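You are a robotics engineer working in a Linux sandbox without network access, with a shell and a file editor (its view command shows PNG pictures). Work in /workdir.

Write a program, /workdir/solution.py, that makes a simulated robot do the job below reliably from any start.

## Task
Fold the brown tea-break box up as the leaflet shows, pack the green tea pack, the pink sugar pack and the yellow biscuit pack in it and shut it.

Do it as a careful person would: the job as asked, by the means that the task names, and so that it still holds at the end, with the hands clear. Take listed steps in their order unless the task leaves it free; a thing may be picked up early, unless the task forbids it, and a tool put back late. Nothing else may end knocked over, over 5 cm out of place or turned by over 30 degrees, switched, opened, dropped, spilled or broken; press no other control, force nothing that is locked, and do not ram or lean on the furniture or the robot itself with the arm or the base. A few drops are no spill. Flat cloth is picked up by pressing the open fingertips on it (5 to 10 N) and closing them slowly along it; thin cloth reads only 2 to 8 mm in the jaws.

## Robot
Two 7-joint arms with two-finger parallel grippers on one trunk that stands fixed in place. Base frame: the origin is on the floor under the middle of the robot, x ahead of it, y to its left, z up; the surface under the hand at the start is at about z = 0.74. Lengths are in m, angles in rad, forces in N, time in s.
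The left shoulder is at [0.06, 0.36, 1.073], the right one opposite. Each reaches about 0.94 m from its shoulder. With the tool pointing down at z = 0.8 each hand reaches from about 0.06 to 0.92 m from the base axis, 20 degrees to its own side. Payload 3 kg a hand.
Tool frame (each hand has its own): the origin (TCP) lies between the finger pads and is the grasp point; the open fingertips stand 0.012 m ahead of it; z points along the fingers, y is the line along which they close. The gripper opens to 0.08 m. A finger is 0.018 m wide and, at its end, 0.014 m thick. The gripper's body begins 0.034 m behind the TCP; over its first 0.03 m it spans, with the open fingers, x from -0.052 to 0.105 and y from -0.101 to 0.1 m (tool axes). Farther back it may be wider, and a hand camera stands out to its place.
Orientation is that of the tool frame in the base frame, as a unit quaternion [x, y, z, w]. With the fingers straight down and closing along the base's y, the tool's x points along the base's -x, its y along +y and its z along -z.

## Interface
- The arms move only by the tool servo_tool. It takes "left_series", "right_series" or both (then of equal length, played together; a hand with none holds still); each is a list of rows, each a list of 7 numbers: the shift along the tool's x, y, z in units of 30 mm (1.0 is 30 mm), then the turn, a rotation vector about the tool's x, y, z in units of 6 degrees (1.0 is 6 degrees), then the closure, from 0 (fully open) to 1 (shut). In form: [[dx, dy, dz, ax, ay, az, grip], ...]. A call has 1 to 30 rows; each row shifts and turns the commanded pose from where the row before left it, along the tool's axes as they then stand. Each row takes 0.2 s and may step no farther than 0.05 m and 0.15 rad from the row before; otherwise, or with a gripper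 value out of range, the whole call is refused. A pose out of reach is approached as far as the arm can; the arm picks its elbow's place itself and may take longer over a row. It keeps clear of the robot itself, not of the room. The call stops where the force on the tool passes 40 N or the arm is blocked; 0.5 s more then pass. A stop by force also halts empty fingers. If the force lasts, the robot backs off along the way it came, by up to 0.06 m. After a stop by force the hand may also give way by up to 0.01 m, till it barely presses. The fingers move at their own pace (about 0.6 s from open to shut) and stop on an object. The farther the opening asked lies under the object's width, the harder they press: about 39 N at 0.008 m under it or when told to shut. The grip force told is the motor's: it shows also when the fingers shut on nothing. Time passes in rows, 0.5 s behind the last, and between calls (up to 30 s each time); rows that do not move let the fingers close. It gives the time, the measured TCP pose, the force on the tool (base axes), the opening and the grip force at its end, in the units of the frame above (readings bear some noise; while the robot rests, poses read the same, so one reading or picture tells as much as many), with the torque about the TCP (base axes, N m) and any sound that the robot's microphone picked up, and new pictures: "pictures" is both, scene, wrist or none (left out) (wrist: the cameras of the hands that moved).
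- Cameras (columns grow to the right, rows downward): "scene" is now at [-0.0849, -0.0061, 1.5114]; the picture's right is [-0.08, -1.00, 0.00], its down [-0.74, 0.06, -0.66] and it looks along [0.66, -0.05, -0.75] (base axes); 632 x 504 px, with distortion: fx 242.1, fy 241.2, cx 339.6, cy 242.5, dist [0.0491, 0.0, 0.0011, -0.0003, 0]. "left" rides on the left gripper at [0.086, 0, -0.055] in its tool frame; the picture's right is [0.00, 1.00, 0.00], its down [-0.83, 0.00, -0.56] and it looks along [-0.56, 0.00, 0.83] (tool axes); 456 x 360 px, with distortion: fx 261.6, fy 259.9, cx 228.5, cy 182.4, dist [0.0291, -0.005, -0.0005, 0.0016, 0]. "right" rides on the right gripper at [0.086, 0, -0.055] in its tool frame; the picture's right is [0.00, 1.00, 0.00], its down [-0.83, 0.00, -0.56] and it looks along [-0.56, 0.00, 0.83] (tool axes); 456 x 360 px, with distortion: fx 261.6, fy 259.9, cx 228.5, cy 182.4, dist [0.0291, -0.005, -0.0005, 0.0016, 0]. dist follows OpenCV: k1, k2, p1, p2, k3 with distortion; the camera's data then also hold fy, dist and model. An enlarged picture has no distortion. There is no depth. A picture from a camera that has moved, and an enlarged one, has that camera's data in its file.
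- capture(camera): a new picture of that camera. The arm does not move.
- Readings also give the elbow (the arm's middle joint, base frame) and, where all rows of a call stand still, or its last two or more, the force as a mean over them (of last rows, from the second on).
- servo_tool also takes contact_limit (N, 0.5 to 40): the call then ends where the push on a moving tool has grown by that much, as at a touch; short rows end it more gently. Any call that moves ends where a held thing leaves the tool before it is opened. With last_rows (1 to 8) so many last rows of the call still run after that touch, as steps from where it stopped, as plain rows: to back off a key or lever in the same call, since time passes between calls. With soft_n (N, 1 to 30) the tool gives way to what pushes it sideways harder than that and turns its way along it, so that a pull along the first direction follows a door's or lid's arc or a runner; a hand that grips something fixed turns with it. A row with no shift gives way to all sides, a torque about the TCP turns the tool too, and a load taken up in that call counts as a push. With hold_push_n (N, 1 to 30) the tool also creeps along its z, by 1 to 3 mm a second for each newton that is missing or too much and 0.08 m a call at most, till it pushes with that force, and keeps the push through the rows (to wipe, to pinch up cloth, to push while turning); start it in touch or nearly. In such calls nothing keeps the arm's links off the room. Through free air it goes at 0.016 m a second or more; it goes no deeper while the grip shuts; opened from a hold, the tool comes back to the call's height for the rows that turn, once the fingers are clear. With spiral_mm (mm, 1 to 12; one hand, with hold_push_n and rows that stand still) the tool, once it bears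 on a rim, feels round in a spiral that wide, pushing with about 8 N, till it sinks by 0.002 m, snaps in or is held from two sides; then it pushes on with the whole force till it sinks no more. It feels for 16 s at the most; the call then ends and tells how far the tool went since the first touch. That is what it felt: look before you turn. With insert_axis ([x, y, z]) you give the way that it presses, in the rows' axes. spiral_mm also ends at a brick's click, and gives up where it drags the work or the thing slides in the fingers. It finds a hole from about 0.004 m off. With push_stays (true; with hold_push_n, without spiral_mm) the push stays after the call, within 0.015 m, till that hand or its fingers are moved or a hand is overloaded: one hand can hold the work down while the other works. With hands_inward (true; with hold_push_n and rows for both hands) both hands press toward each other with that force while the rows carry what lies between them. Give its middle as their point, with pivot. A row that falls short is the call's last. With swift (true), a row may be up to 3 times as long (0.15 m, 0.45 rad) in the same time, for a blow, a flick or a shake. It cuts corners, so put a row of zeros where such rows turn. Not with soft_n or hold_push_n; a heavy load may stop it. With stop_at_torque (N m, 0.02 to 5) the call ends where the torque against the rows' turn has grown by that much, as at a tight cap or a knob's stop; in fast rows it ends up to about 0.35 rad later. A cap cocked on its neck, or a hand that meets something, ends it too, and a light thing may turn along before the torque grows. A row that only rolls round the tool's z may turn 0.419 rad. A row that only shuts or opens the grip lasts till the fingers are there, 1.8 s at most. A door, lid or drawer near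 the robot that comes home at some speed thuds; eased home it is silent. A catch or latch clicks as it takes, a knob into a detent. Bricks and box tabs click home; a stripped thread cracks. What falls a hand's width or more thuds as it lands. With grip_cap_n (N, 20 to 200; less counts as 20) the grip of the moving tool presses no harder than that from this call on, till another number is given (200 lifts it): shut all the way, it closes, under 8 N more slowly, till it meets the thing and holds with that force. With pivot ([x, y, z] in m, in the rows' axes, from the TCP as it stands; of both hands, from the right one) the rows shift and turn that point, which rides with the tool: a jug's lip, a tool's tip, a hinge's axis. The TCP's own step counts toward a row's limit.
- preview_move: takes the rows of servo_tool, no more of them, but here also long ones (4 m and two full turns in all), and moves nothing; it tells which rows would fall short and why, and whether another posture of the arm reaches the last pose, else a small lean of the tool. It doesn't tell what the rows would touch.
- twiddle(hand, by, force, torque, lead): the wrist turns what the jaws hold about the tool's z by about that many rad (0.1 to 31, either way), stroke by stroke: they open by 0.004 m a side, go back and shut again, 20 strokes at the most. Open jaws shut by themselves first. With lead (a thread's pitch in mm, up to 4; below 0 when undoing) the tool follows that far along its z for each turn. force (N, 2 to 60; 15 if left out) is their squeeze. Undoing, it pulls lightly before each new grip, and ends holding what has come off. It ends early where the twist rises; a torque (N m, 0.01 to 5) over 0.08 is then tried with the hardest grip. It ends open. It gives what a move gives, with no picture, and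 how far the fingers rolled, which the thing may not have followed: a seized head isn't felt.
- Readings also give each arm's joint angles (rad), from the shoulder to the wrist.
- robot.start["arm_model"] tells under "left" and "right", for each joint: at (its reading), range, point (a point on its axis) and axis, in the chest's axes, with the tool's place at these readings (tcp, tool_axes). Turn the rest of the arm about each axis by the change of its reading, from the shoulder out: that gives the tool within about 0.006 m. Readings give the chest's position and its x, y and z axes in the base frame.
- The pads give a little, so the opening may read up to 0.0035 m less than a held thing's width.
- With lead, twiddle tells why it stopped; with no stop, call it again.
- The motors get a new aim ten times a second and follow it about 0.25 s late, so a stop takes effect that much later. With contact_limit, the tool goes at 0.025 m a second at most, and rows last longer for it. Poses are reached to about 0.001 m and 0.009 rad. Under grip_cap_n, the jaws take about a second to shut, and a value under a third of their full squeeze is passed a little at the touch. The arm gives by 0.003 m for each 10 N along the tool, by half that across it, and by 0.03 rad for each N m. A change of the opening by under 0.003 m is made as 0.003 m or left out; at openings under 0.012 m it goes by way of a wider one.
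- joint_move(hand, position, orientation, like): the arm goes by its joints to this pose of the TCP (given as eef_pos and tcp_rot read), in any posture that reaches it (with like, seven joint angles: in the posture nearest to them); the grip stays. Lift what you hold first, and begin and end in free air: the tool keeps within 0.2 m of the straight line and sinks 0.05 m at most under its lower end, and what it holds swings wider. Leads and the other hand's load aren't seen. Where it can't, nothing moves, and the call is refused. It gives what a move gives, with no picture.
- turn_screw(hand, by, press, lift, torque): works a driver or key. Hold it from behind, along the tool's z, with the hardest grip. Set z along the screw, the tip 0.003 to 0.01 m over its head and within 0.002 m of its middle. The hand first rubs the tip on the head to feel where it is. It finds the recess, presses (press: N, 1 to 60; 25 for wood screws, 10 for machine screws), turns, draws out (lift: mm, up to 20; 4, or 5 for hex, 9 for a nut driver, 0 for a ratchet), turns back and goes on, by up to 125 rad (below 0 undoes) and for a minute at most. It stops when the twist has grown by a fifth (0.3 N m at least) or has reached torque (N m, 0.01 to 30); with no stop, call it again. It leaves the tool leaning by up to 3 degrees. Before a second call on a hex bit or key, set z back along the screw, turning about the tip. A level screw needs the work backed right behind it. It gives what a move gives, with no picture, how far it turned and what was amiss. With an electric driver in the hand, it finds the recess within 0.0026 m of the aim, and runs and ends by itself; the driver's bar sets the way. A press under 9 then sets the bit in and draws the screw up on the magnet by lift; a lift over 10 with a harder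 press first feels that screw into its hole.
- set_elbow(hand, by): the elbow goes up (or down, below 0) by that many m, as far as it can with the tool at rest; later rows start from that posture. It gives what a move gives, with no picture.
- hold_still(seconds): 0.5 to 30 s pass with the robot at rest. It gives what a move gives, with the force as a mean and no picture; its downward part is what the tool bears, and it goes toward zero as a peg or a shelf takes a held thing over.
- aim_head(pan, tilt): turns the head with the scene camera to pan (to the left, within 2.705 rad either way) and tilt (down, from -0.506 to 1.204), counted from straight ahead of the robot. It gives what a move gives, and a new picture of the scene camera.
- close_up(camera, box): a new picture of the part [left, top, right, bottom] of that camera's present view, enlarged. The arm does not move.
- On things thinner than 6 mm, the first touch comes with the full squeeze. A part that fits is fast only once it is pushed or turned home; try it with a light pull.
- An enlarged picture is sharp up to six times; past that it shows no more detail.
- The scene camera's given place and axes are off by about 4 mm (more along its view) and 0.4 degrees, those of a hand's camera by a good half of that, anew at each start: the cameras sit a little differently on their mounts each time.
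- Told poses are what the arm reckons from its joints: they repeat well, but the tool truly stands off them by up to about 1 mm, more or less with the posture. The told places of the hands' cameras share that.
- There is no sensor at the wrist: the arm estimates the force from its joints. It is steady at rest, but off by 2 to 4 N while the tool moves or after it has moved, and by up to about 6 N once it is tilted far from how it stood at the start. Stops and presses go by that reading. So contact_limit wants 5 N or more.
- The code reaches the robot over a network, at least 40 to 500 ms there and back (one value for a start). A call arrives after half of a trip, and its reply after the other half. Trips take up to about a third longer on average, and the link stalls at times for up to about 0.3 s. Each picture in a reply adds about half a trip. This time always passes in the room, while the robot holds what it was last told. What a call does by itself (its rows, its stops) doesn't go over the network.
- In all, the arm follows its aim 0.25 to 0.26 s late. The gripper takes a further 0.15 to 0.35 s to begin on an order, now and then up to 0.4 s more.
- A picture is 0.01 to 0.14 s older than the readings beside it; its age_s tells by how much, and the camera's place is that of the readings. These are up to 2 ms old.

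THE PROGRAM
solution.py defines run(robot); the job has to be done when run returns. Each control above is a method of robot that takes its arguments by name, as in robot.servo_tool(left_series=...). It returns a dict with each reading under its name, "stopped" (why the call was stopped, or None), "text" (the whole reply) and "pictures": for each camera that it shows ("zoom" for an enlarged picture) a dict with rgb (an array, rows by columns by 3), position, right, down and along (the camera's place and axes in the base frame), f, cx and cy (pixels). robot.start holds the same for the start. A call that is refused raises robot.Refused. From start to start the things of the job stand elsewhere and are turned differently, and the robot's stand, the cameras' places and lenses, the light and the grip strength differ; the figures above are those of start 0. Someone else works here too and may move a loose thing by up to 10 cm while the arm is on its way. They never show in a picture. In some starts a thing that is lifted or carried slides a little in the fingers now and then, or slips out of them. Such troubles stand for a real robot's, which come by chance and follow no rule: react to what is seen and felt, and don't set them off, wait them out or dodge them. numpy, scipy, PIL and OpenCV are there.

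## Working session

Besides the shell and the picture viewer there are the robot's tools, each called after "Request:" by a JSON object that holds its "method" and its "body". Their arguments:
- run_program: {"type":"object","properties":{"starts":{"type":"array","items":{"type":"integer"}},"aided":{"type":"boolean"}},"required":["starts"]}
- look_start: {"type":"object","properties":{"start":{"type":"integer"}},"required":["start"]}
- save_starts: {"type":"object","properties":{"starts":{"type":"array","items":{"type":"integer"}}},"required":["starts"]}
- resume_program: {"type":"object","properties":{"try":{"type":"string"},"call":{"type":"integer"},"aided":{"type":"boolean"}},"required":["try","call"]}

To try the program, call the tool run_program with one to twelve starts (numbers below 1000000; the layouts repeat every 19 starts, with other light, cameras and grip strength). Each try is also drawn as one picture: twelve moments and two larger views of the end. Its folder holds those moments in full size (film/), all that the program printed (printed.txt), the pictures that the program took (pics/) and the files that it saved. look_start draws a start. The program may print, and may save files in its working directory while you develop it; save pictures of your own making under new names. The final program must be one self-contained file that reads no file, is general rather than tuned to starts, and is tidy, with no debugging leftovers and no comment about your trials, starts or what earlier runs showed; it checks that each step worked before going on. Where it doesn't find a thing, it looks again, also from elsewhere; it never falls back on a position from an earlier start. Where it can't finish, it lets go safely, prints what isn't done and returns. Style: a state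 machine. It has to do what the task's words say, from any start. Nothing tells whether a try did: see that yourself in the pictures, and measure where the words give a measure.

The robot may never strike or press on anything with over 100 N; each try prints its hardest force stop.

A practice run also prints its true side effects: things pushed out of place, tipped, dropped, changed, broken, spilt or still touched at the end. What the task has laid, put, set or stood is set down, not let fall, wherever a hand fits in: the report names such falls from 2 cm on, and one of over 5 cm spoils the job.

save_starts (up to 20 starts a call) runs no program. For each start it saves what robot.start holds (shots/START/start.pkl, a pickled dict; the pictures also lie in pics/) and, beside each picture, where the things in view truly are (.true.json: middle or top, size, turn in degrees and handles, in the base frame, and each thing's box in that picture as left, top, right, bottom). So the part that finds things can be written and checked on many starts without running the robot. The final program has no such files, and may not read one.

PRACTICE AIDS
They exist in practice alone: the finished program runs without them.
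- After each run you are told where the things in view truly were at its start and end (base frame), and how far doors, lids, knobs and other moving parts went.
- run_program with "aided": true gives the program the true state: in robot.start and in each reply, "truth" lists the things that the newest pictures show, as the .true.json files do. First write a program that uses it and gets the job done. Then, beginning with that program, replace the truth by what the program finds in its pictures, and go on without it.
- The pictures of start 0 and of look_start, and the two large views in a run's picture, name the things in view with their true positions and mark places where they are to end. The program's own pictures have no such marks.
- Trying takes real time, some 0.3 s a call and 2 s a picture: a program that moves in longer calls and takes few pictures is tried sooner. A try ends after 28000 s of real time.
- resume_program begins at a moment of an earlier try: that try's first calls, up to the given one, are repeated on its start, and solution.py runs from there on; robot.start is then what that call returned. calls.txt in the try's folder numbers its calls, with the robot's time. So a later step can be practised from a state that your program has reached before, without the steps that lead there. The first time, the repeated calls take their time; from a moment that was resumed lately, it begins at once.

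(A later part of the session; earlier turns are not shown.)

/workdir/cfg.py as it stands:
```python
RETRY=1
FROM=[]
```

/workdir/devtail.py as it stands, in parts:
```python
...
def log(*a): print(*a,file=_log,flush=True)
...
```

Request:
{"method": "run_program", "body": {"starts": [2,4,5,8,10,13,16,17], "aided": true}}

```text
start 2: the program ran to its end; ended at 797 s after 411 calls; force stops 1, the hardest at 40 N; side effects: cc sign tipped; cc nut1 was pushed out of place; cc sign was pushed out of place; picture: runs/088_start2/film.png
truly, at the start (base frame, m): brown tea-break box middle [0.526, -0.035, 0.741], turned 116.0 degrees; green tea pack middle [0.789, 0.237, 0.749], turned 81.0 degrees; brown tea-break box inside top [0.522, -0.037, 0.743], turned 116.0 degrees; pink sugar pack middle [0.643, -0.342, 0.748], turned 58.0 degrees; yellow biscuit pack middle [0.472, -0.311, 0.749], turned 63.0 degrees; brown tea-break box right front ear middle [0.551, 0.117, 0.741], turned to -0.0 degrees (shut 90.0, open 0.0); brown tea-break box front wall middle [0.607, 0.004, 0.741], turned to 0.0 degrees (shut 90.0, open 0.0); brown tea-break box left lid wing middle [0.414, -0.217, 0.741], turned to 0.0 degrees (shut 90.0, open 0.0); brown tea-break box left back ear middle [0.5, -0.187, 0.741], turned to 0.0 degrees (shut 90.0, open 0.0); brown tea-break box right outer wall middle [0.467, 0.087, 0.741], turned to -0.0 degrees (shut 90.0, open 0.0); brown tea-break box right wall top middle [0.451, 0.118, 0.741], turned to 0.0 degrees (shut 90.0, open 0.0); brown tea-break box left inner wall middle [0.615, -0.219, 0.741], turned to 0.0 degrees (shut 90.0, open 0.0); brown tea-break box right inner wall middle [0.437, 0.149, 0.741],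 turned to 0.0 degrees (shut 90.0, open 0.0); brown tea-break box left front ear middle [0.661, -0.11, 0.741], turned to -0.0 degrees (shut 90.0, open 0.0); brown tea-break box left wall top middle [0.6, -0.188, 0.741], turned to 0.0 degrees (shut 90.0, open 0.0); brown tea-break box left outer wall middle [0.584, -0.156, 0.741], turned to -0.0 degrees (shut 90.0, open 0.0)
truly, at the end (base frame, m): brown tea-break box middle [0.523, 0.001, 0.741], turned -91.0 degrees; cup sign middle [0.532, 0.418, 0.75], turned -114.0 degrees; thumb nut middle [0.575, 0.5, 0.747], turned -90.0 degrees; strainer middle [0.665, 0.515, 0.752], turned -90.0 degrees; brown tea-break box left wall top middle [0.524, 0.101, 0.805], turned to 81.8 degrees (shut 90.0, open 0.0); brown tea-break box right wall top middle [0.522, -0.099, 0.805], turned to 81.5 degrees (shut 90.0, open 0.0); brown tea-break box left front ear middle [0.491, 0.102, 0.772], turned to 89.5 degrees (shut 90.0, open 0.0); brown tea-break box right front ear middle [0.489, -0.099, 0.772], turned to 89.5 degrees (shut 90.0, open 0.0); brown tea-break box left outer wall middle [0.524, 0.105, 0.773], turned to 89.6 degrees (shut 90.0, open 0.0); brown tea-break box right outer wall middle [0.522, -0.102, 0.773], turned to 89.6 degrees (shut 90.0, open 0.0); drain funnel middle [0.765, 0.415, 0.778], turned -90.0 degrees; brown tea-break box left inner wall middle [0.524, 0.097, 0.774], turned to 97.4 degrees (shut 90.0, open 0.0); brown tea-break box left lid wing middle [0.525, 0.093, 0.779], turned to 89.1 degrees (shut 90.0, open 0.0); brown tea-break box right inner wall middle [0.522, -0.095, 0.775], turned to 97.7 degrees (shut 90.0, open 0.0); brown tea-break box right lid wing middle [0.523, -0.091, 0.779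], turned to 89.1 degrees (shut 90.0, open 0.0); top plate middle [0.595, 0.75, 0.761], turned -90.0 degrees
truly, parts that move: brown tea-break box right front ear turns from 90 (shut) to 0 (open) degrees: -0 at the start, -0 to 153.9 on the way, 89.5 at the end; brown tea-break box front wall turns from 90 (shut) to 0 (open) degrees: 0 at the start, 0 to 119.6 on the way, 89.3 at the end; brown tea-break box left lid wing turns from 90 (shut) to 0 (open) degrees: 0 at the start, 0 to 141.6 on the way, 89.1 at the end; brown tea-break box left back ear turns from 90 (shut) to 0 (open) degrees: 0 at the start, -74 to 146.4 on the way, 89.6 at the end; brown tea-break box right outer wall turns from 90 (shut) to 0 (open) degrees: -0 at the start, -1.3 to 90.4 on the way, 89.6 at the end; brown tea-break box right wall top turns from 90 (shut) to 0 (open) degrees: 0 at the start, 0 to 98.1 on the way, 81.5 at the end; brown tea-break box left inner wall turns from 90 (shut) to 0 (open) degrees: 0 at the start, -0.2 to 108.8 on the way, 97.4 at the end; brown tea-break box right inner wall turns from 90 (shut) to 0 (open) degrees: 0 at the start, 0 to 111.8 on the way, 97.7 at the end

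start 4: the program ran to its end; ended at 849 s after 451 calls; force stops 1, the hardest at 40 N; side effects: none; picture: runs/088_start4/film.png
truly, at the start (base frame, m): brown tea-break box middle [0.442, -0.062, 0.741], turned -64.0 degrees; green tea pack middle [0.605, 0.24, 0.749], turned 82.0 degrees; brown tea-break box inside top [0.446, -0.061, 0.743], turned -64.0 degrees; pink sugar pack middle [0.526, -0.414, 0.748], turned 31.0 degrees; yellow biscuit pack middle [0.403, -0.355, 0.749], turned -42.0 degrees; brown tea-break box left lid wing middle [0.554, 0.12, 0.741], turned to 0.0 degrees (shut 90.0, open 0.0); brown tea-break box tuck flap middle [0.681, 0.052, 0.741], turned to -0.0 degrees (shut 90.0, open 0.0); brown tea-break box lid middle [0.604, 0.015, 0.741], turned to -0.0 degrees (shut 90.0, open 0.0); brown tea-break box right front ear middle [0.416, -0.215, 0.741], turned to -0.0 degrees (shut 90.0, open 0.0); brown tea-break box right inner wall middle [0.531, -0.246, 0.741], turned to 0.0 degrees (shut 90.0, open 0.0); brown tea-break box right wall top middle [0.516, -0.216, 0.741], turned to 0.0 degrees (shut 90.0, open 0.0); brown tea-break box left back ear middle [0.468, 0.09, 0.741], turned to 0.0 degrees (shut 90.0, open 0.0); brown tea-break box right outer wall middle [0.501, -0.184, 0.741], turned to -0.0 degrees (shut 90.0, open 0.0); brown tea-break box back wall middle [0.524, -0.023, 0.741], turned to -0.0 degrees (shut 90.0, open 0.0); brown tea-break box right lid wing middle [0.654, -0.088, 0.741], turned to 0.0 degrees (shut 90.0, open 0.0); cup sign middle [0.616, 0.465, 0.795], turned -90.0 degrees
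truly, at the end (base frame, m): brown tea-break box middle [0.524, 0.0, 0.741], turned -90.0 degrees; thumb nut middle [0.525, 0.47, 0.747], turned -90.0 degrees; cup sign middle [0.616, 0.465, 0.795], turned -90.0 degrees; thumb nut middle [0.525, 0.55, 0.747], turned -90.0 degrees; strainer middle [0.615, 0.565, 0.752], turned -90.0 degrees; brown tea-break box left wall top middle [0.524, 0.1, 0.805], turned to 87.3 degrees (shut 90.0, open 0.0); brown tea-break box right wall top middle [0.524, -0.1, 0.804], turned to 93.6 degrees (shut 90.0, open 0.0); drain bottle middle [0.715, 0.565, 0.8], turned -90.0 degrees; brown tea-break box left front ear middle [0.491, 0.1, 0.772], turned to 89.5 degrees (shut 90.0, open 0.0); brown tea-break box right front ear middle [0.491, -0.1, 0.772], turned to 89.5 degrees (shut 90.0, open 0.0); brown tea-break box right outer wall middle [0.524, -0.104, 0.773], turned to 89.6 degrees (shut 90.0, open 0.0); brown tea-break box left outer wall middle [0.524, 0.103, 0.773], turned to 89.6 degrees (shut 90.0, open 0.0); brown tea-break box left inner wall middle [0.524, 0.096, 0.774], turned to 92.0 degrees (shut 90.0, open 0.0); brown tea-break box right inner wall middle [0.524, -0.096, 0.773], turned to 85.7 degrees (shut 90.0, open 0.0); brown tea-break box left lid wing middle [0.525, 0.092, 0.779], turned to 89.1 degrees (shut 90.0, open 0.0); brown tea-break box right lid wing middle [0.525, -0.092, 0.779], turned to 89.0 degrees (shut 90.0, open 0.0)
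truly, parts that move: brown tea-break box left lid wing turns from 90 (shut) to 0 (open) degrees: 0 at the start, 0 to 135.9 on the way, 89.1 at the end; brown tea-break box tuck flap turns from 90 (shut) to 0 (open) degrees: -0 at the start, -1.3 to 118.8 on the way, 88.3 at the end; brown tea-break box lid turns from 90 (shut) to 0 (open) degrees: -0 at the start, -25.5 to 91.3 on the way, 91.3 at the end; brown tea-break box right front ear turns from 90 (shut) to 0 (open) degrees: -0 at the start, -0 to 151.2 on the way, 89.5 at the end; brown tea-break box right inner wall turns from 90 (shut) to 0 (open) degrees: 0 at the start, 0 to 110.9 on the way, 85.7 at the end; brown tea-break box right wall top turns from 90 (shut) to 0 (open) degrees: 0 at the start, 0 to 99.2 on the way, 93.6 at the end; brown tea-break box left back ear turns from 90 (shut) to 0 (open) degrees: 0 at the start, -74 to 147.3 on the way, 89.5 at the end; brown tea-break box right outer wall turns from 90 (shut) to 0 (open) degrees: -0 at the start, -1.4 to 90.3 on the way, 89.6 at the end

start 5: the program ran to its end; ended at 620 s after 345 calls; force stops 0; side effects: none; picture: runs/088_start5/film.png
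truly, at the start (base frame, m): brown tea-break box middle [0.421, -0.01, 0.741], turned -57.0 degrees; green tea pack middle [0.688, 0.282, 0.749], turned 126.0 degrees; brown tea-break box inside top [0.425, -0.007, 0.743], turned -57.0 degrees; pink sugar pack middle [0.599, -0.285, 0.748], turned 155.0 degrees; yellow biscuit pack middle [0.361, -0.294, 0.749], turned -59.0 degrees; brown tea-break box right inner wall middle [0.532, -0.181, 0.741], turned to 0.0 degrees (shut 90.0, open 0.0); brown tea-break box right wall top middle [0.514, -0.152, 0.741], turned to 0.0 degrees (shut 90.0, open 0.0); brown tea-break box left lid wing middle [0.51, 0.185, 0.741], turned to 0.0 degrees (shut 90.0, open 0.0); brown tea-break box right outer wall middle [0.495, -0.123, 0.741], turned to -0.0 degrees (shut 90.0, open 0.0); brown tea-break box right front ear middle [0.415, -0.164, 0.741], turned to -0.0 degrees (shut 90.0, open 0.0); brown tea-break box tuck flap middle [0.644, 0.134, 0.741], turned to -0.0 degrees (shut 90.0, open 0.0); brown tea-break box lid middle [0.572, 0.088, 0.741], turned to -0.0 degrees (shut 90.0, open 0.0); cup sign middle [0.616, 0.465, 0.795], turned -90.0 degrees; brown tea-break box right back ear middle [0.565, -0.067, 0.741], turned to 0.0 degrees (shut 90.0, open 0.0); brown tea-break box left back ear middle [0.428, 0.145, 0.741], turned to 0.0 degrees (shut 90.0, open 0.0); brown tea-break box back wall middle [0.497, 0.04, 0.741], turned to -0.0 degrees (shut 90.0, open 0.0)
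truly, at the end (base frame, m): brown tea-break box middle [0.531, 0.0, 0.741], turned -90.0 degrees; green tea pack middle [0.691, 0.283, 0.749], turned 126.0 degrees; brown tea-break box inside top [0.535, 0.0, 0.743], turned -90.0 degrees; pink sugar pack middle [0.536, 0.061, 0.751], turned 179.0 degrees; yellow biscuit pack middle [0.541, 0.014, 0.752], turned -1.0 degrees; drain funnel middle [0.715, 0.465, 0.778], turned -90.0 degrees; cup sign middle [0.616, 0.465, 0.795], turned -90.0 degrees; brown tea-break box left lid wing middle [0.591, 0.115, 0.863], turned to 1.2 degrees (shut 90.0, open 0.0); brown tea-break box left wall top middle [0.531, 0.1, 0.805], turned to 80.2 degrees (shut 90.0, open 0.0); brown tea-break box left outer wall middle [0.531, 0.104, 0.773], turned to 89.6 degrees (shut 90.0, open 0.0); thumb nut middle [0.525, 0.47, 0.747], turned -90.0 degrees; brown tea-break box left inner wall middle [0.531, 0.097, 0.775], turned to 99.1 degrees (shut 90.0, open 0.0); drain bottle middle [0.715, 0.565, 0.8], turned -90.0 degrees; strainer middle [0.615, 0.565, 0.752], turned -90.0 degrees; brown tea-break box lid middle [0.59, 0.0, 0.862], turned to 0.5 degrees (shut 90.0, open 0.0); brown tea-break box back wall middle [0.59, 0.0, 0.773], turned to 89.3 degrees (shut 90.0, open 0.0)
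truly, parts that move: brown tea-break box right inner wall turns from 90 (shut) to 0 (open) degrees: 0 at the start, -0.1 to 109.4 on the way, 98.4 at the end; brown tea-break box right wall top turns from 90 (shut) to 0 (open) degrees: 0 at the start, 0 to 98.2 on the way, 80.8 at the end; brown tea-break box left lid wing turns from 90 (shut) to 0 (open) degrees: 0 at the start, 0 to 8.9 on the way, 1.2 at the end; brown tea-break box right outer wall turns from 90 (shut) to 0 (open) degrees: -0 at the start, -1.2 to 90.2 on the way, 89.6 at the end; brown tea-break box right front ear turns from 90 (shut) to 0 (open) degrees: -0 at the start, -0 to 152.8 on the way, 89.5 at the end; brown tea-break box tuck flap turns from 90 (shut) to 0 (open) degrees: -0 at the start, -1.1 to -0 on the way, -0.8 at the end; brown tea-break box lid turns from 90 (shut) to 0 (open) degrees: -0 at the start, -0.6 to 10.8 on the way, 0.5 at the end; brown tea-break box right back ear turns from 90 (shut) to 0 (open) degrees: 0 at the start, -74.6 to 147.4 on the way, 89.5 at the end

start 8: the program ran to its end; ended at 421 s after 250 calls; force stops 0; side effects: tea mailer front is still touched; picture: runs/088_start8/film.png
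truly, at the start (base frame, m): brown tea-break box middle [0.397, -0.17, 0.741], turned -88.0 degrees; green tea pack middle [0.555, 0.179, 0.749], turned -20.0 degrees; brown tea-break box inside top [0.401, -0.17, 0.743], turned -88.0 degrees; pink sugar pack middle [0.61, -0.404, 0.748], turned -106.0 degrees; yellow biscuit pack middle [0.432, -0.49, 0.749], turned -113.0 degrees; brown tea-break box left lid wing middle [0.572, -0.048, 0.741], turned to 0.0 degrees (shut 90.0, open 0.0); brown tea-break box left back ear middle [0.481, -0.04, 0.741], turned to 0.0 degrees (shut 90.0, open 0.0); brown tea-break box left wall top middle [0.39, 0.0, 0.741], turned to 0.0 degrees (shut 90.0, open 0.0); brown tea-break box left inner wall middle [0.389, 0.034, 0.741], turned to 0.0 degrees (shut 90.0, open 0.0); brown tea-break box left outer wall middle [0.391, -0.035, 0.741], turned to -0.0 degrees (shut 90.0, open 0.0); brown tea-break box lid middle [0.576, -0.163, 0.741], turned to -0.0 degrees (shut 90.0, open 0.0); brown tea-break box back wall middle [0.487, -0.166, 0.741], turned to -0.0 degrees (shut 90.0, open 0.0); brown tea-break box tuck flap middle [0.661, -0.16, 0.741], turned to -0.0 degrees (shut 90.0, open 0.0); brown tea-break box right inner wall middle [0.404, -0.374, 0.741], turned to 0.0 degrees (shut 90.0, open 0.0); brown tea-break box right wall top middle [0.403, -0.34, 0.741], turned to 0.0 degrees (shut 90.0, open 0.0); brown tea-break box right outer wall middle [0.402, -0.305, 0.741], turned to -0.0 degrees (shut 90.0, open 0.0)
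truly, at the end (base frame, m): brown tea-break box middle [0.53, -0.05, 0.741], turned -90.0 degrees; green tea pack middle [0.673, 0.205, 0.749], turned -27.0 degrees; brown tea-break box inside top [0.534, -0.05, 0.743], turned -90.0 degrees; pink sugar pack middle [0.61, -0.404, 0.748], turned -106.0 degrees; yellow biscuit pack middle [0.432, -0.49, 0.749], turned -113.0 degrees; brown tea-break box right front ear middle [0.491, -0.15, 0.776], turned to 88.5 degrees (shut 90.0, open 0.0); brown tea-break box front wall middle [0.466, -0.05, 0.772], turned to 80.0 degrees (shut 90.0, open 0.0); brown tea-break box right outer wall middle [0.53, -0.185, 0.742], turned to 0.1 degrees (shut 90.0, open 0.0); brown tea-break box right back ear middle [0.565, -0.153, 0.774], turned to 83.5 degrees (shut 90.0, open 0.0); brown tea-break box left wall top middle [0.531, 0.093, 0.794], turned to 49.9 degrees (shut 90.0, open 0.0); brown tea-break box left inner wall middle [0.531, 0.062, 0.805], turned to 64.6 degrees (shut 90.0, open 0.0); brown tea-break box back wall middle [0.592, -0.05, 0.773], turned to 84.9 degrees (shut 90.0, open 0.0); brown tea-break box left outer wall middle [0.531, 0.074, 0.766], turned to 50.3 degrees (shut 90.0, open 0.0); brown tea-break box left lid wing middle [0.599, 0.065, 0.862], turned to 1.2 degrees (shut 90.0, open 0.0); brown tea-break box left front ear middle [0.492, 0.051, 0.776], turned to 88.9 degrees (shut 90.0, open 0.0); brown tea-break box right lid wing middle [0.599, -0.165, 0.862], turned to 0.8 degrees (shut 90.0, open 0.0)
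truly, parts that move: brown tea-break box left lid wing turns from 90 (shut) to 0 (open) degrees: 0 at the start, 0 to 8.4 on the way, 1.2 at the end; brown tea-break box left back ear turns from 90 (shut) to 0 (open) degrees: 0 at the start, -69.6 to 139.4 on the way, 89.6 at the end; brown tea-break box left wall top turns from 90 (shut) to 0 (open) degrees: 0 at the start, -0.6 to 92.2 on the way, 49.9 at the end; brown tea-break box left inner wall turns from 90 (shut) to 0 (open) degrees: 0 at the start, 0 to 109.1 on the way, 64.6 at the end; brown tea-break box left outer wall turns from 90 (shut) to 0 (open) degrees: -0 at the start, -1.7 to 90.4 on the way, 50.3 at the end; brown tea-break box lid turns from 90 (shut) to 0 (open) degrees: -0 at the start, -0.4 to 10.7 on the way, 0.3 at the end; brown tea-break box back wall turns from 90 (shut) to 0 (open) degrees: -0 at the start, -0 to 159.6 on the way, 84.9 at the end; brown tea-break box tuck flap turns from 90 (shut) to 0 (open) degrees: -0 at the start, -0 to -0 on the way, 0 at the end

start 10: the program ran to its end; ended at 748 s after 390 calls; force stops 0; side effects: none; picture: runs/088_start10/film.png
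truly, at the start (base frame, m): brown tea-break box middle [0.559, -0.005, 0.741], turned -91.0 degrees; green tea pack middle [0.782, 0.238, 0.749], turned -105.0 degrees; brown tea-break box inside top [0.563, -0.005, 0.743], turned -91.0 degrees; pink sugar pack middle [0.757, -0.319, 0.748], turned -133.0 degrees; yellow biscuit pack middle [0.626, -0.339, 0.749], turned -69.0 degrees; brown tea-break box left inner wall middle [0.564, 0.199, 0.741], turned to 0.0 degrees (shut 90.0, open 0.0); brown tea-break box left wall top middle [0.563, 0.165, 0.741], turned to 0.0 degrees (shut 90.0, open 0.0); brown tea-break box right inner wall middle [0.554, -0.209, 0.741], turned to 0.0 degrees (shut 90.0, open 0.0); brown tea-break box left outer wall middle [0.562, 0.13, 0.741], turned to -0.0 degrees (shut 90.0, open 0.0); brown tea-break box left front ear middle [0.473, 0.124, 0.741], turned to -0.0 degrees (shut 90.0, open 0.0); brown tea-break box right wall top middle [0.554, -0.175, 0.741], turned to 0.0 degrees (shut 90.0, open 0.0); brown tea-break box left back ear middle [0.651, 0.119, 0.741], turned to 0.0 degrees (shut 90.0, open 0.0); brown tea-break box right outer wall middle [0.555, -0.14, 0.741], turned to -0.0 degrees (shut 90.0, open 0.0); brown tea-break box right back ear middle [0.645, -0.133, 0.741], turned to 0.0 degrees (shut 90.0, open 0.0); brown tea-break box right front ear middle [0.466, -0.129, 0.741], turned to -0.0 degrees (shut 90.0, open 0.0); brown tea-break box front wall middle [0.468, -0.002, 0.741], turned to 0.0 degrees (shut 90.0, open 0.0)
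truly, at the end (base frame, m): brown tea-break box middle [0.523, 0.0, 0.741], turned -91.0 degrees; thumb nut middle [0.675, 0.52, 0.747], turned -90.0 degrees; brown tea-break box right wall top middle [0.522, -0.1, 0.805], turned to 81.4 degrees (shut 90.0, open 0.0); brown tea-break box left wall top middle [0.524, 0.1, 0.805], turned to 81.7 degrees (shut 90.0, open 0.0); brown tea-break box left front ear middle [0.491, 0.101, 0.772], turned to 89.5 degrees (shut 90.0, open 0.0); brown tea-break box right front ear middle [0.489, -0.1, 0.772], turned to 89.5 degrees (shut 90.0, open 0.0); brown tea-break box right outer wall middle [0.522, -0.104, 0.773], turned to 89.6 degrees (shut 90.0, open 0.0); brown tea-break box left outer wall middle [0.524, 0.103, 0.773], turned to 89.6 degrees (shut 90.0, open 0.0); brown tea-break box right inner wall middle [0.522, -0.096, 0.775], turned to 97.9 degrees (shut 90.0, open 0.0); brown tea-break box left inner wall middle [0.524, 0.096, 0.774], turned to 97.6 degrees (shut 90.0, open 0.0); brown tea-break box right lid wing middle [0.523, -0.092, 0.779], turned to 89.1 degrees (shut 90.0, open 0.0); brown tea-break box left lid wing middle [0.525, 0.092, 0.779], turned to 89.1 degrees (shut 90.0, open 0.0); thumb nut middle [0.675, 0.6, 0.747], turned -90.0 degrees; brown tea-break box lid middle [0.524, 0.0, 0.802], turned to 91.5 degrees (shut 90.0, open 0.0); brown tea-break box front wall middle [0.464, 0.001, 0.773], turned to 89.4 degrees (shut 90.0, open 0.0)
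truly, parts that move: brown tea-break box left inner wall turns from 90 (shut) to 0 (open) degrees: 0 at the start, -0.1 to 110.8 on the way, 97.6 at the end; brown tea-break box left wall top turns from 90 (shut) to 0 (open) degrees: 0 at the start, -0.6 to 99 on the way, 81.7 at the end; brown tea-break box right inner wall turns from 90 (shut) to 0 (open) degrees: 0 at the start, 0 to 108 on the way, 97.9 at the end; brown tea-break box left outer wall turns from 90 (shut) to 0 (open) degrees: -0 at the start, -1.3 to 90.4 on the way, 89.6 at the end; brown tea-break box left front ear turns from 90 (shut) to 0 (open) degrees: -0 at the start, -0 to 154.1 on the way, 89.5 at the end; brown tea-break box right wall top turns from 90 (shut) to 0 (open) degrees: 0 at the start, 0 to 98.1 on the way, 81.4 at the end; brown tea-break box left back ear turns from 90 (shut) to 0 (open) degrees: 0 at the start, -73.7 to 145.4 on the way, 89.5 at the end; brown tea-break box right outer wall turns from 90 (shut) to 0 (open) degrees: -0 at the start, -1.2 to 90.2 on the way, 89.6 at the end

start 13: the program ran to its end; ended at 421 s after 222 calls; force stops 1, the hardest at 40 N; side effects: tea mailer front is still touched; picture: runs/088_start13/film.png
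truly, at the start (base frame, m): brown tea-break box middle [0.435, 0.0, 0.741], turned -61.0 degrees; green tea pack middle [0.575, 0.346, 0.749], turned 166.0 degrees; brown tea-break box inside top [0.439, 0.002, 0.743], turned -61.0 degrees; pink sugar pack middle [0.736, -0.255, 0.748], turned -8.0 degrees; yellow biscuit pack middle [0.498, -0.413, 0.749], turned -154.0 degrees; brown tea-break box left lid wing middle [0.538, 0.188, 0.741], turned to 0.0 degrees (shut 90.0, open 0.0); brown tea-break box left back ear middle [0.453, 0.153, 0.741], turned to 0.0 degrees (shut 90.0, open 0.0); brown tea-break box lid middle [0.592, 0.086, 0.741], turned to -0.0 degrees (shut 90.0, open 0.0); brown tea-break box right front ear middle [0.417, -0.154, 0.741], turned to -0.0 degrees (shut 90.0, open 0.0); brown tea-break box right inner wall middle [0.533, -0.179, 0.741], turned to 0.0 degrees (shut 90.0, open 0.0); brown tea-break box tuck flap middle [0.667, 0.127, 0.741], turned to -0.0 degrees (shut 90.0, open 0.0); brown tea-break box back wall middle [0.515, 0.043, 0.741], turned to -0.0 degrees (shut 90.0, open 0.0); brown tea-break box right wall top middle [0.517, -0.149, 0.741], turned to 0.0 degrees (shut 90.0, open 0.0); brown tea-break box right outer wall middle [0.5, -0.119, 0.741], turned to -0.0 degrees (shut 90.0, open 0.0); brown tea-break box left outer wall middle [0.37, 0.118, 0.741], turned to -0.0 degrees (shut 90.0, open 0.0); brown tea-break box left wall top middle [0.353, 0.149, 0.741], turned to 0.0 degrees (shut 90.0, open 0.0)
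truly, at the end (base frame, m): brown tea-break box middle [0.53, -0.048, 0.751], turned -90.0 degrees; green tea pack middle [0.575, 0.346, 0.749], turned 166.0 degrees; brown tea-break box inside top [0.534, -0.048, 0.754], turned -90.0 degrees; yellow biscuit pack middle [0.498, -0.413, 0.749], turned -154.0 degrees; brown tea-break box right front ear middle [0.493, -0.15, 0.776], turned to 86.3 degrees (shut 90.0, open 0.0); brown tea-break box front wall middle [0.467, -0.049, 0.772], turned to 89.8 degrees (shut 90.0, open 0.0); brown tea-break box right outer wall middle [0.53, -0.183, 0.753], turned to 2.1 degrees (shut 90.0, open 0.0); brown tea-break box right back ear middle [0.558, -0.15, 0.788], turned to 84.9 degrees (shut 90.0, open 0.0); brown tea-break box left lid wing middle [0.57, 0.067, 0.881], turned to 1.2 degrees (shut 90.0, open 0.0); brown tea-break box back wall middle [0.584, -0.048, 0.793], turned to 88.2 degrees (shut 90.0, open 0.0); brown tea-break box left wall top middle [0.519, 0.052, 0.814], turned to 80.6 degrees (shut 90.0, open 0.0); brown tea-break box right lid wing middle [0.571, -0.164, 0.881], turned to 0.7 degrees (shut 90.0, open 0.0); brown tea-break box left outer wall middle [0.524, 0.055, 0.783], turned to 89.6 degrees (shut 90.0, open 0.0); brown tea-break box lid middle [0.571, -0.048, 0.881], turned to 0.7 degrees (shut 90.0, open 0.0); brown tea-break box left inner wall middle [0.524, 0.048, 0.784], turned to 98.6 degrees (shut 90.0, open 0.0); brown tea-break box left back ear middle [0.558, 0.052, 0.788], turned to 89.5 degrees (shut 90.0, open 0.0)
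truly, parts that move: brown tea-break box left lid wing turns from 90 (shut) to 0 (open) degrees: 0 at the start, 0 to 8.2 on the way, 1.2 at the end; brown tea-break box left back ear turns from 90 (shut) to 0 (open) degrees: 0 at the start, -74 to 146 on the way, 89.5 at the end; brown tea-break box lid turns from 90 (shut) to 0 (open) degrees: -0 at the start, -0.4 to 13.3 on the way, 0.7 at the end; brown tea-break box right front ear turns from 90 (shut) to 0 (open) degrees: -0 at the start, -0 to 153.5 on the way, 86.3 at the end; brown tea-break box right inner wall turns from 90 (shut) to 0 (open) degrees: 0 at the start, 0 to 0.1 on the way, 0.1 at the end; brown tea-break box tuck flap turns from 90 (shut) to 0 (open) degrees: -0 at the start, -0.3 to -0 on the way, -0.2 at the end; brown tea-break box back wall turns from 90 (shut) to 0 (open) degrees: -0 at the start, -0 to 161 on the way, 88.2 at the end; brown tea-break box right wall top turns from 90 (shut) to 0 (open) degrees: 0 at the start, 0 to 1.1 on the way, 0.9 at the end

start 16: the program ran to its end; ended at 936 s after 462 calls; force stops 0; side effects: none; picture: runs/088_start16/film.png
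truly, at the start (base frame, m): brown tea-break box middle [0.512, -0.163, 0.741], turned 42.0 degrees; green tea pack middle [0.652, 0.211, 0.749], turned -67.0 degrees; brown tea-break box inside top [0.509, -0.16, 0.743], turned 42.0 degrees; pink sugar pack middle [0.743, -0.332, 0.748], turned -61.0 degrees; yellow biscuit pack middle [0.517, -0.418, 0.749], turned 47.0 degrees; brown tea-break box right lid wing middle [0.478, 0.048, 0.741], turned to 0.0 degrees (shut 90.0, open 0.0); brown tea-break box left front ear middle [0.477, -0.314, 0.741], turned to -0.0 degrees (shut 90.0, open 0.0); brown tea-break box left inner wall middle [0.359, -0.299, 0.741], turned to 0.0 degrees (shut 90.0, open 0.0); brown tea-break box left wall top middle [0.385, -0.276, 0.741], turned to -0.0 degrees (shut 90.0, open 0.0); brown tea-break box right back ear middle [0.547, -0.013, 0.741], turned to 0.0 degrees (shut 90.0, open 0.0); brown tea-break box left outer wall middle [0.411, -0.253, 0.741], turned to -0.0 degrees (shut 90.0, open 0.0); brown tea-break box lid middle [0.393, -0.029, 0.741], turned to -0.0 degrees (shut 90.0, open 0.0); brown tea-break box back wall middle [0.452, -0.096, 0.741], turned to -0.0 degrees (shut 90.0, open 0.0); brown tea-break box tuck flap middle [0.336, 0.035, 0.741], turned to -0.0 degrees (shut 90.0, open 0.0); brown tea-break box right outer wall middle [0.613, -0.074, 0.741], turned to -0.0 degrees (shut 90.0, open 0.0); brown tea-break box right wall top middle [0.639, -0.051, 0.741], turned to 0.0 degrees (shut 90.0, open 0.0)
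truly, at the end (base frame, m): brown tea-break box middle [0.523, 0.001, 0.741], turned -91.0 degrees; thumb nut middle [0.575, 0.52, 0.747], turned -90.0 degrees; cup sign middle [0.666, 0.515, 0.795], turned -90.0 degrees; thumb nut middle [0.575, 0.6, 0.747], turned -90.0 degrees; brown tea-break box left wall top middle [0.524, 0.101, 0.805], turned to 81.1 degrees (shut 90.0, open 0.0); brown tea-break box right wall top middle [0.521, -0.1, 0.805], turned to 80.7 degrees (shut 90.0, open 0.0); brown tea-break box left front ear middle [0.491, 0.101, 0.772], turned to 89.5 degrees (shut 90.0, open 0.0); brown tea-break box right front ear middle [0.488, -0.099, 0.772], turned to 89.5 degrees (shut 90.0, open 0.0); brown tea-break box left outer wall middle [0.524, 0.104, 0.773], turned to 89.6 degrees (shut 90.0, open 0.0); brown tea-break box right outer wall middle [0.521, -0.103, 0.773], turned to 89.6 degrees (shut 90.0, open 0.0); brown tea-break box left inner wall middle [0.524, 0.097, 0.775], turned to 98.1 degrees (shut 90.0, open 0.0); brown tea-break box right inner wall middle [0.521, -0.096, 0.775], turned to 98.6 degrees (shut 90.0, open 0.0); brown tea-break box left lid wing middle [0.525, 0.093, 0.779], turned to 89.1 degrees (shut 90.0, open 0.0); brown tea-break box right lid wing middle [0.522, -0.092, 0.779], turned to 89.1 degrees (shut 90.0, open 0.0); strainer middle [0.665, 0.615, 0.752], turned -90.0 degrees; brown tea-break box lid middle [0.523, 0.001, 0.802], turned to 91.3 degrees (shut 90.0, open 0.0)
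truly, parts that move: brown tea-break box right lid wing turns from 90 (shut) to 0 (open) degrees: 0 at the start, 0 to 139.1 on the way, 89.1 at the end; brown tea-break box left front ear turns from 90 (shut) to 0 (open) degrees: -0 at the start, -0 to 156.3 on the way, 89.5 at the end; brown tea-break box left inner wall turns from 90 (shut) to 0 (open) degrees: 0 at the start, -0.2 to 110.1 on the way, 98.1 at the end; brown tea-break box left wall top turns from 90 (shut) to 0 (open) degrees: -0 at the start, -0.6 to 98.4 on the way, 81.1 at the end; brown tea-break box right back ear turns from 90 (shut) to 0 (open) degrees: 0 at the start, -73.8 to 141.4 on the way, 89.5 at the end; brown tea-break box left outer wall turns from 90 (shut) to 0 (open) degrees: -0 at the start, -1.3 to 90.3 on the way, 89.6 at the end; brown tea-break box lid turns from 90 (shut) to 0 (open) degrees: -0 at the start, -26.7 to 91.3 on the way, 91.3 at the end; brown tea-break box back wall turns from 90 (shut) to 0 (open) degrees: -0 at the start, -0 to 160.9 on the way, 91 at the end

start 17: the program ran to its end; ended at 874 s after 459 calls; force stops 0; side effects: none; picture: runs/088_start17/film.png
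truly, at the start (base frame, m): brown tea-break box middle [0.382, 0.026, 0.741], turned -92.0 degrees; green tea pack middle [0.502, 0.293, 0.749], turned -153.0 degrees; brown tea-break box inside top [0.386, 0.026, 0.743], turned -92.0 degrees; pink sugar pack middle [0.486, -0.276, 0.748], turned -145.0 degrees; yellow biscuit pack middle [0.618, -0.251, 0.749], turned -9.0 degrees; brown tea-break box left lid wing middle [0.566, 0.135, 0.741], turned to 0.0 degrees (shut 90.0, open 0.0); brown tea-break box left back ear middle [0.475, 0.149, 0.741], turned to 0.0 degrees (shut 90.0, open 0.0); brown tea-break box right lid wing middle [0.558, -0.096, 0.741], turned to 0.0 degrees (shut 90.0, open 0.0); brown tea-break box right back ear middle [0.467, -0.103, 0.741], turned to 0.0 degrees (shut 90.0, open 0.0); brown tea-break box lid middle [0.561, 0.02, 0.741], turned to -0.0 degrees (shut 90.0, open 0.0); box leaflet middle [0.817, -0.066, 0.873], turned -91.0 degrees; brown tea-break box tuck flap middle [0.646, 0.017, 0.741], turned to -0.0 degrees (shut 90.0, open 0.0); brown tea-break box left wall top middle [0.388, 0.196, 0.741], turned to 0.0 degrees (shut 90.0, open 0.0); brown tea-break box left outer wall middle [0.386, 0.161, 0.741], turned to -0.0 degrees (shut 90.0, open 0.0); brown tea-break box left inner wall middle [0.389, 0.23, 0.741], turned to 0.0 degrees (shut 90.0, open 0.0); brown tea-break box back wall middle [0.472, 0.023, 0.741], turned to -0.0 degrees (shut 90.0, open 0.0)
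truly, at the end (base frame, m): brown tea-break box middle [0.498, 0.0, 0.741], turned -90.0 degrees; cup sign middle [0.566, 0.515, 0.795], turned -90.0 degrees; thumb nut middle [0.475, 0.52, 0.747], turned -90.0 degrees; thumb nut middle [0.475, 0.6, 0.747], turned -90.0 degrees; drain funnel middle [0.665, 0.515, 0.778], turned -90.0 degrees; strainer middle [0.565, 0.615, 0.752], turned -90.0 degrees; brown tea-break box right wall top middle [0.498, -0.1, 0.805], turned to 81.1 degrees (shut 90.0, open 0.0); brown tea-break box left wall top middle [0.499, 0.1, 0.805], turned to 87.4 degrees (shut 90.0, open 0.0); drain bottle middle [0.665, 0.615, 0.8], turned -90.0 degrees; brown tea-break box right outer wall middle [0.498, -0.104, 0.773], turned to 89.6 degrees (shut 90.0, open 0.0); brown tea-break box left outer wall middle [0.499, 0.103, 0.773], turned to 89.6 degrees (shut 90.0, open 0.0); brown tea-break box left front ear middle [0.466, 0.1, 0.772], turned to 89.5 degrees (shut 90.0, open 0.0); brown tea-break box right front ear middle [0.465, -0.1, 0.772], turned to 89.5 degrees (shut 90.0, open 0.0); brown tea-break box right inner wall middle [0.498, -0.097, 0.775], turned to 98.2 degrees (shut 90.0, open 0.0); brown tea-break box left inner wall middle [0.499, 0.096, 0.774], turned to 91.9 degrees (shut 90.0, open 0.0); brown tea-break box right lid wing middle [0.499, -0.093, 0.779], turned to 89.1 degrees (shut 90.0, open 0.0)
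truly, parts that move: brown tea-break box left lid wing turns from 90 (shut) to 0 (open) degrees: 0 at the start, 0 to 138.9 on the way, 89.1 at the end; brown tea-break box left back ear turns from 90 (shut) to 0 (open) degrees: 0 at the start, -69.2 to 147.3 on the way, 89.5 at the end; brown tea-break box right lid wing turns from 90 (shut) to 0 (open) degrees: 0 at the start, 0 to 139.6 on the way, 89.1 at the end; brown tea-break box right back ear turns from 90 (shut) to 0 (open) degrees: 0 at the start, -69.2 to 146.4 on the way, 89.5 at the end; brown tea-break box lid turns from 90 (shut) to 0 (open) degrees: -0 at the start, -26.6 to 91.5 on the way, 91.4 at the end; brown tea-break box tuck flap turns from 90 (shut) to 0 (open) degrees: -0 at the start, -0.6 to 118.8 on the way, 88.1 at the end; brown tea-break box left wall top turns from 90 (shut) to 0 (open) degrees: 0 at the start, -0.6 to 98 on the way, 87.4 at the end; brown tea-break box left outer wall turns from 90 (shut) to 0 (open) degrees: -0 at the start, -1.4 to 90.3 on the way, 89.6 at the end
```

```bash
cd /workdir; cat > sum.sh <<'EOF'
#!/bin/bash
# sum.sh run : troubles and ends
for d in /workdir/runs/$1_*; do echo "== $(basename $d)"; grep -h "TROUBLE\|END\|stopped\|  truth" $d/log.txt | cut -c1-${2:-190}; grep -h . $d/printed.txt | head -5 | cut -c1-150; done
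EOF
chmod +x sum.sh; ./sum.sh 088
```

```text
== 088_start10
   [375] stopped stopped in row 2 (right hand): the held thing left the tool; the commanded pose is now the measured one
[390] t=748 END DONE real 1684 (elbow -0.35, Fmax 21)
== 088_start13
   [191] stopped stopped in row 13 (left hand): the force on the tool passed its limit at 40 N (the readings are from after the
  [191] TROUBLE Stopped stopped in row 13 (left hand): the force on the tool passed its limit at 40 N (the readings are from after the stop); the commanded pose is now the me @ step:1674 sid
    truth F=89 B=87 lO=90 lT=75 lI=105 lBe=90 lFe=90 rBe=85 rFe=86 (531,-48,-90,0)
  [219] TROUBLE Trouble the box is not seen clearly @ step:1674 side_walls:1486 look:1073
    truth b=10 F=90 B=78 lO=90 lT=81 lI=105 lBe=90 lFe=90 rBe=85 rFe=86 (530,-48,-90,10)
[222] t=417 END SIDE_WALLS real 1032 (elbow -0.30, Fmax 17)
== 088_start16
  [55] TROUBLE Trouble the front wall is not between the fingers @ step:1674 front_wall:1369
    truth (513,-165,41,0)
[462] t=936 END DONE real 2001 (elbow -0.35, Fmax 21)
== 088_start17
  [69] TROUBLE Trouble the front wall is not between the fingers @ step:1674 front_wall:1369
    truth (383,25,-92,0)
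[459] t=874 END DONE real 1897 (elbow -0.35, Fmax 21)
== 088_start2
[411] t=797 END DONE real 1775 (elbow -0.35, Fmax 20)
== 088_start4
   [238] stopped stopped in row 5 (left hand): the force on the tool passed its limit at 40 N (the readings are from after the 
  [238] TROUBLE Stopped stopped in row 5 (left hand): the force on the tool passed its limit at 40 N (the readings are from after the stop); the commanded pose is now the mea @ step:1674 sid
    truth F=90 B=88 lO=90 lT=81 lI=99 lBe=90 lFe=90 rO=4 rT=4 rI=4 rBe=85 rFe=86 (531,53,-90,0)
[451] t=849 END DONE real 2006 (elbow -0.35, Fmax 21)
== 088_start5
  [308] TROUBLE Slipped the green pack is not in the fingers @ step:1674 pack:1555 pick:1239 slip:1250
    truth F=90 B=89 lO=90 lT=80 lI=99 lBe=90 lFe=90 rO=90 rT=81 rI=98 rBe=90 rFe=90 (531,0,-90,0)
  [320] TROUBLE Moved the green pack was moved @ step:1674 pack:1555 pick:1232
    truth F=90 B=89 lO=90 lT=80 lI=99 lBe=90 lFe=90 rO=90 rT=81 rI=98 rBe=90 rFe=90 (531,0,-90,0)
  [331] TROUBLE Moved the green pack was moved @ step:1674 pack:1555 pick:1232
    truth F=90 B=89 lO=90 lT=80 lI=99 lBe=90 lFe=90 rO=90 rT=81 rI=98 rBe=90 rFe=90 (531,0,-90,0)
  [342] TROUBLE Moved the green pack was moved @ step:1674 pack:1555 pick:1232
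    truth F=90 B=89 lO=90 lT=80 lI=99 lBe=90 lFe=90 rO=90 rT=81 rI=98 rBe=90 rFe=90 (531,0,-90,0)
[345] t=618 END PACK real 1352 (elbow -0.34, Fmax 3)
== 088_start8
  [18] TROUBLE Moved the green pack was moved @ step:1674 clear_table:1340 pick:1232
    truth (397,-170,-88,0)
  [219] TROUBLE Stopped an arm fell short by 15 mm, 1 degrees @ step:1674 side_walls:1525
    truth F=90 B=85 lO=90 lT=72 lI=100 lBe=90 lFe=90 rBe=84 rFe=89 (530,-50,-90,0)
  [247] TROUBLE Trouble the box is not seen clearly @ step:1674 side_walls:1486 look:1073
    truth F=80 B=85 lO=50 lT=50 lI=65 lBe=90 lFe=89 rBe=84 rFe=88 (530,-50,-90,0)
[250] t=420 END SIDE_WALLS real 945 (elbow -0.30, Fmax 15)
```

```bash
cd /workdir; n=$(grep -n "for _ in range(3)" solution.py | cut -d: -f1); echo $n; for s in 13 4 8 10 16 17 2 5; do echo == $s; awk -v n=$n '{split($2,a,":"); if ($2 ~ /side_walls/ && a[2]+0>n-2 && a[2]+0<n+7 && $2 !~ />/) print $1,a[2],$3,$4,$5}' runs/088_start$s/moves.txt | tr '\n' ';' | sed 's/\[//g;s/\]//g' | cut -c1-900; echo; grep "heard" runs/088_start$s/log.txt | tr '\n' ' '; echo; done
```

```text
1520
== 13
190 1519 l(-87.7,-29.6,25.9) F(-1,1,3) g49.9;191 1521 l(-100.2,-28.1,28.0) F(-1,1,-0) g9.2;

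   [198] heard click, click 
== 4
204 1519 l(-87.6,-30.6,23.2) F(2,-0,2) g50.2;205 1521 l(-100.2,-29.5,25.7) F(4,1,5) g8.9;206 1525 l(-100.2,-29.5,25.6) F(1,-3,16) g8.9;207 1525 l(-100.2,-29.5,25.6) F(0,-4,23) g8.9;208 1525 l(-100.2,-29.5,25.5) F(-1,-6,26) g9.2;209 1525 l(-100.1,-29.3,24.6) F(-0,-6,25) g9.2;210 1526 l(-100.4,-29.9,24.5) F(4,-0,3) g9.2;274 1519 r(86.1,-30.3,24.1) F(-3,0,4) g49.7;275 1521 r(99.6,-29.4,26.7) F(-3,4,8) g8.9;276 1525 r(99.6,-29.4,26.7) F(-0,0,20) g8.9;277 1525 r(99.6,-29.3,26.6) F(1,-1,25) g8.9;278 1525 r(99.6,-29.3,26.5) F(1,-3,28) g9.2;279 1525 r(99.6,-29.3,26.3) F(2,-3,28) g9.2;280 1525 r(99.2,-29.2,25.0) F(1,-4,28) g9.2;281 1526 r(99.7,-29.5,25.1) F(-4,2,5) g9.2;

   [209] heard click, click    [280] heard click, click 
== 8
213 1519 l(-87.0,-31.2,25.8) F(0,-0,2) g50.1;214 1521 l(-98.3,-30.6,27.9) F(3,2,4) g15.0;215 1525 l(-98.3,-30.6,27.9) F(1,-2,16) g14.6;216 1525 l(-98.2,-30.6,27.9) F(0,-3,20) g14.6;217 1525 l(-98.2,-30.6,27.8) F(-1,-4,25) g14.4;218 1525 l(-98.2,-30.5,27.8) F(-1,-5,27) g14.3;219 1525 l(-98.2,-30.4,27.7) F(-2,-6,31) g14.3;


== 10
177 1519 l(-88.1,-31.6,24.2) F(0,-1,3) g50.0;178 1521 l(-99.3,-30.8,26.5) F(4,1,7) g9.2;179 1525 l(-99.3,-30.8,26.4) F(1,-3,18) g9.2;180 1525 l(-99.4,-30.9,26.0) F(-3,-5,21) g9.2;181 1525 l(-99.4,-30.9,25.1) F(-3,-5,22) g9.2;182 1526 l(-99.6,-31.0,25.0) F(1,1,5) g9.2;212 1519 r(86.4,-29.1,25.4) F(0,1,5) g49.6;213 1521 r(99.5,-28.3,26.8) F(-1,2,4) g9.2;214 1525 r(99.5,-28.3,26.8) F(2,-1,17) g9.2;215 1525 r(99.4,-28.2,26.7) F(3,-3,21) g9.2;216 1525 r(99.4,-28.2,26.6) F(2,-4,22) g9.2;217 1525 r(99.3,-28.1,24.9) F(3,-5,24) g9.2;218 1526 r(99.6,-28.8,24.7) F(0,0,0) g9.2;

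   [181] heard click, click    [217] heard click, click 
== 16
244 1519 l(-87.4,-31.3,23.3) F(2,1,3) g50.2;245 1521 l(-99.9,-31.4,24.7) F(2,1,6) g17.0;246 1525 l(-99.7,-31.3,24.7) F(1,-4,18) g16.6;247 1525 l(-99.7,-31.3,24.6) F(-0,-5,23) g16.6;248 1525 l(-99.5,-31.1,24.5) F(-1,-6,27) g16.6;249 1525 l(-99.4,-30.8,24.0) F(-2,-6,26) g16.6;250 1525 l(-99.3,-30.3,23.3) F(-1,-6,27) g16.6;251 1526 l(-102.4,-30.5,23.6) F(-1,2,1) g9.3;252 1521 l(-101.2,-31.0,22.3) F(0,1,1) g9.3;253 1526 l(-101.3,-30.9,22.3) F(-0,1,1) g9.3;285 1519 r(86.2,-30.1,23.3) F(-2,1,1) g49.9;286 1521 r(99.0,-30.0,25.5) F(-4,0,4) g15.4;287 1525 r(98.8,-30.0,25.5) F(-2,-2,16) g15.0;288 1525 r(98.9,-30.0,25.4) F(0,-4,21) g14.7;289 1525 r(98.9,-29.8,25.3) F(-1,-5,23) g14.7;290 1525 r(98.5,-29.3,24.1) F(-1,-6,24) g14.7;291 1525 r(99.4,-28.7,22.0) F(-1,-5,21) g13.8;292 1526 r(101.6,-29.5,23.2) F(2,2,-2) g9.3;293 1521 r(100.0,-29.9,23.6) F(-1,1,-1) g9.3;294 1525 r(100.0,-29.8,23.6) F(3,-3,11

   [252] heard click, click    [295] heard click, click 
== 17
252 1519 l(-87.4,-29.2,25.5) F(1,-0,3) g50.0;253 1521 l(-99.8,-28.1,27.6) F(3,3,3) g9.0;254 1525 l(-99.9,-28.3,27.5) F(-2,-5,18) g9.0;255 1525 l(-100.0,-28.2,27.5) F(-0,-6,21) g9.0;256 1525 l(-99.8,-28.0,27.1) F(-3,-5,26) g9.2;257 1525 l(-99.8,-27.6,24.8) F(-3,-6,25) g9.4;258 1526 l(-100.9,-28.6,24.7) F(5,2,-1) g9.2;288 1519 r(86.1,-29.4,24.2) F(0,0,2) g49.6;289 1521 r(99.1,-28.9,25.9) F(-1,1,4) g9.0;290 1525 r(99.1,-28.9,25.9) F(-0,-3,16) g9.0;291 1525 r(99.1,-28.9,25.8) F(0,-4,21) g9.0;292 1525 r(99.0,-28.9,25.4) F(1,-5,23) g9.2;293 1525 r(98.9,-28.5,24.7) F(2,-6,26) g9.2;294 1526 r(99.3,-29.1,24.7) F(-3,1,1) g9.2;

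   [257] heard click, click    [293] heard click, click 
== 2
207 1519 l(-87.0,-31.7,25.0) F(2,-0,3) g50.2;208 1521 l(-99.6,-31.1,26.8) F(1,-2,7) g9.3;209 1525 l(-100.0,-31.2,25.9) F(-1,-4,15) g9.3;210 1525 l(-99.9,-31.1,25.5) F(-1,-2,18) g9.3;211 1526 l(-100.0,-31.2,25.5) F(2,1,4) g9.3;240 1519 r(85.3,-30.0,24.5) F(-0,-0,2) g49.6;241 1521 r(100.2,-29.8,26.0) F(3,-2,6) g9.0;242 1525 r(100.0,-29.7,26.0) F(7,-6,19) g9.0;243 1525 r(99.8,-29.0,23.4) F(6,-5,18) g9.3;244 1526 r(100.0,-29.7,23.5) F(4,-0,4) g9.3;

   [210] heard click, click    [243] heard click, click 
== 5
204 1519 l(-87.7,-31.5,24.2) F(2,-1,2) g50.2;205 1521 l(-99.9,-30.9,26.2) F(2,1,4) g9.1;206 1525 l(-99.9,-30.9,26.2) F(-1,-6,18) g9.1;207 1525 l(-99.8,-30.9,26.1) F(-1,-3,20) g9.1;208 1525 l(-99.7,-30.8,26.1) F(-2,-5,24) g9.1;209 1525 l(-99.7,-30.8,26.0) F(-3,-5,27) g9.1;210 1525 l(-99.6,-30.7,25.7) F(-3,-6,29) g9.1;211 1526 l(-99.8,-31.0,25.4) F(3,-2,2) g9.2;212 1521 l(-100.0,-31.7,23.5) F(3,-1,-2) g9.4;213 1525 l(-100.0,-31.6,23.5) F(0,-4,9) g9.4;214 1525 l(-100.0,-31.6,23.4) F(-1,-6,15) g9.4;215 1525 l(-100.0,-31.5,23.2) F(-1,-6,14) g9.4;216 1526 l(-100.1,-31.5,23.1) F(2,0,-2) g9.4;246 1519 r(86.7,-29.7,24.3) F(-3,-1,1) g49.7;247 1521 r(99.9,-28.4,26.6) F(-1,-0,4) g9.2;248 1525 r(99.8,-28.5,25.8) F(-1,-3,15) g9.4;249 1525 r(99.3,-28.5,25.3) F(1,-4,18) g9.4;250 1526 r(99.6,-28.4,25.2) F(-4,1,1) g9.4;

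   [215] heard click, click    [249] heard click, click 
```

```bash
cd /workdir; for s in 8 13 4 10 16 17 2 5; do echo == $s; awk '/BACK_WALL/{f=1} /PACK/{f=0} f' runs/088_start$s/log.txt | grep look | sed 's/.*) //' | grep -o "B=[0-9]*\(/[0-9]*\)\?" | tr '\n' ' '; grep "back_wall" runs/088_start$s/moves.txt | awk '{print $4}' | sed -n '10,17p' | tr '\n' ' '; echo; done
```

```text
== 8
B=4 B=5/6 B=93 B=94 B=94/92 B=93/91 B=84/83 B=86 B=86/84 B=88/86 B=85/83 B=85/83 B=87/86 B=87/86 B=85/85 B=85/85 F(0,0,1) F(-2,1,0) F(-2,-0,1) F(-0,-2,2) F(-1,2,5) F(-2,4,9) F(-4,4,16) F(0,2,21) 
== 13
B=92 B=94 B=94/92 B=93/91 B=85/84 B=87/85 B=87/85 B=89/87 B=87/85 B=86/85 B=89/88 B=89/88 B=91/78 B=92/78 F(-1,3,3) F(-1,3,2) F(2,2,3) F(-1,0,4) F(-1,5,6) F(-1,7,10) F(-0,8,16) F(-2,7,20) 
== 4
B=93 B=91 B=92 B=92/94 B=92/90 B=84/82 B=85/83 B=86/83 B=88/86 B=85/84 B=84/84 B=89/88 B=89/88 B=89/88 B=90/88 B=89/88 B=89/88 F(-0,2,2) F(-2,1,1) F(-1,2,1) F(-0,0,6) F(-2,4,6) F(-2,7,10) F(-2,6,16) F(-2,7,20) 
== 10
B=93 B=93 B=93/92 B=92/90 B=86/85 B=87/85 B=88/85 B=89/87 B=86/86 B=86/86 B=89/88 B=89/88 B=89/88 F(3,3,6) F(-1,2,2) F(1,1,2) F(1,-0,4) F(1,6,5) F(-0,5,12) F(0,7,15) F(3,6,19) 
== 16
B=98 B=98 B=99/98 B=94/93 B=84/84 B=86/85 B=87/85 B=89/87 B=86/85 B=85/85 B=89/88 B=89/88 B=89/88 F(-0,1,0) F(-1,2,1) F(0,2,1) F(-1,1,1) F(1,0,2) F(-1,5,6) F(-0,5,9) F(-2,6,15) 
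== 17
B=93 B=93 B=93/92 B=92/90 B=83/82 B=84/83 B=85/83 B=88/85 B=85/84 B=84/84 B=89/88 B=89/88 B=89/88 F(1,1,3) F(1,1,3) F(0,1,2) F(0,5,4) F(1,4,10) F(2,6,17) F(2,6,20) F(0,2,28) 
== 2
B=91 B=92 B=92/90 B=92/90 B=85/84 B=86/85 B=87/85 B=89/87 B=87/85 B=86/85 B=89/88 B=89/88 B=89/88 F(3,3,8) F(-0,2,1) F(0,2,2) F(-0,1,4) F(2,4,7) F(-0,5,12) F(-3,7,14) F(-1,6,21) 
== 5
B=93 B=93 B=93/92 B=92/90 B=84/83 B=86/84 B=86/84 B=89/86 B=84/83 B=83/83 B=89/88 B=89/88 B=89/88 F(1,3,3) F(-1,-0,2) F(-0,1,2) F(0,-1,2) F(-1,4,5) F(-0,7,8) F(-1,7,15) F(2,5,18) 
```

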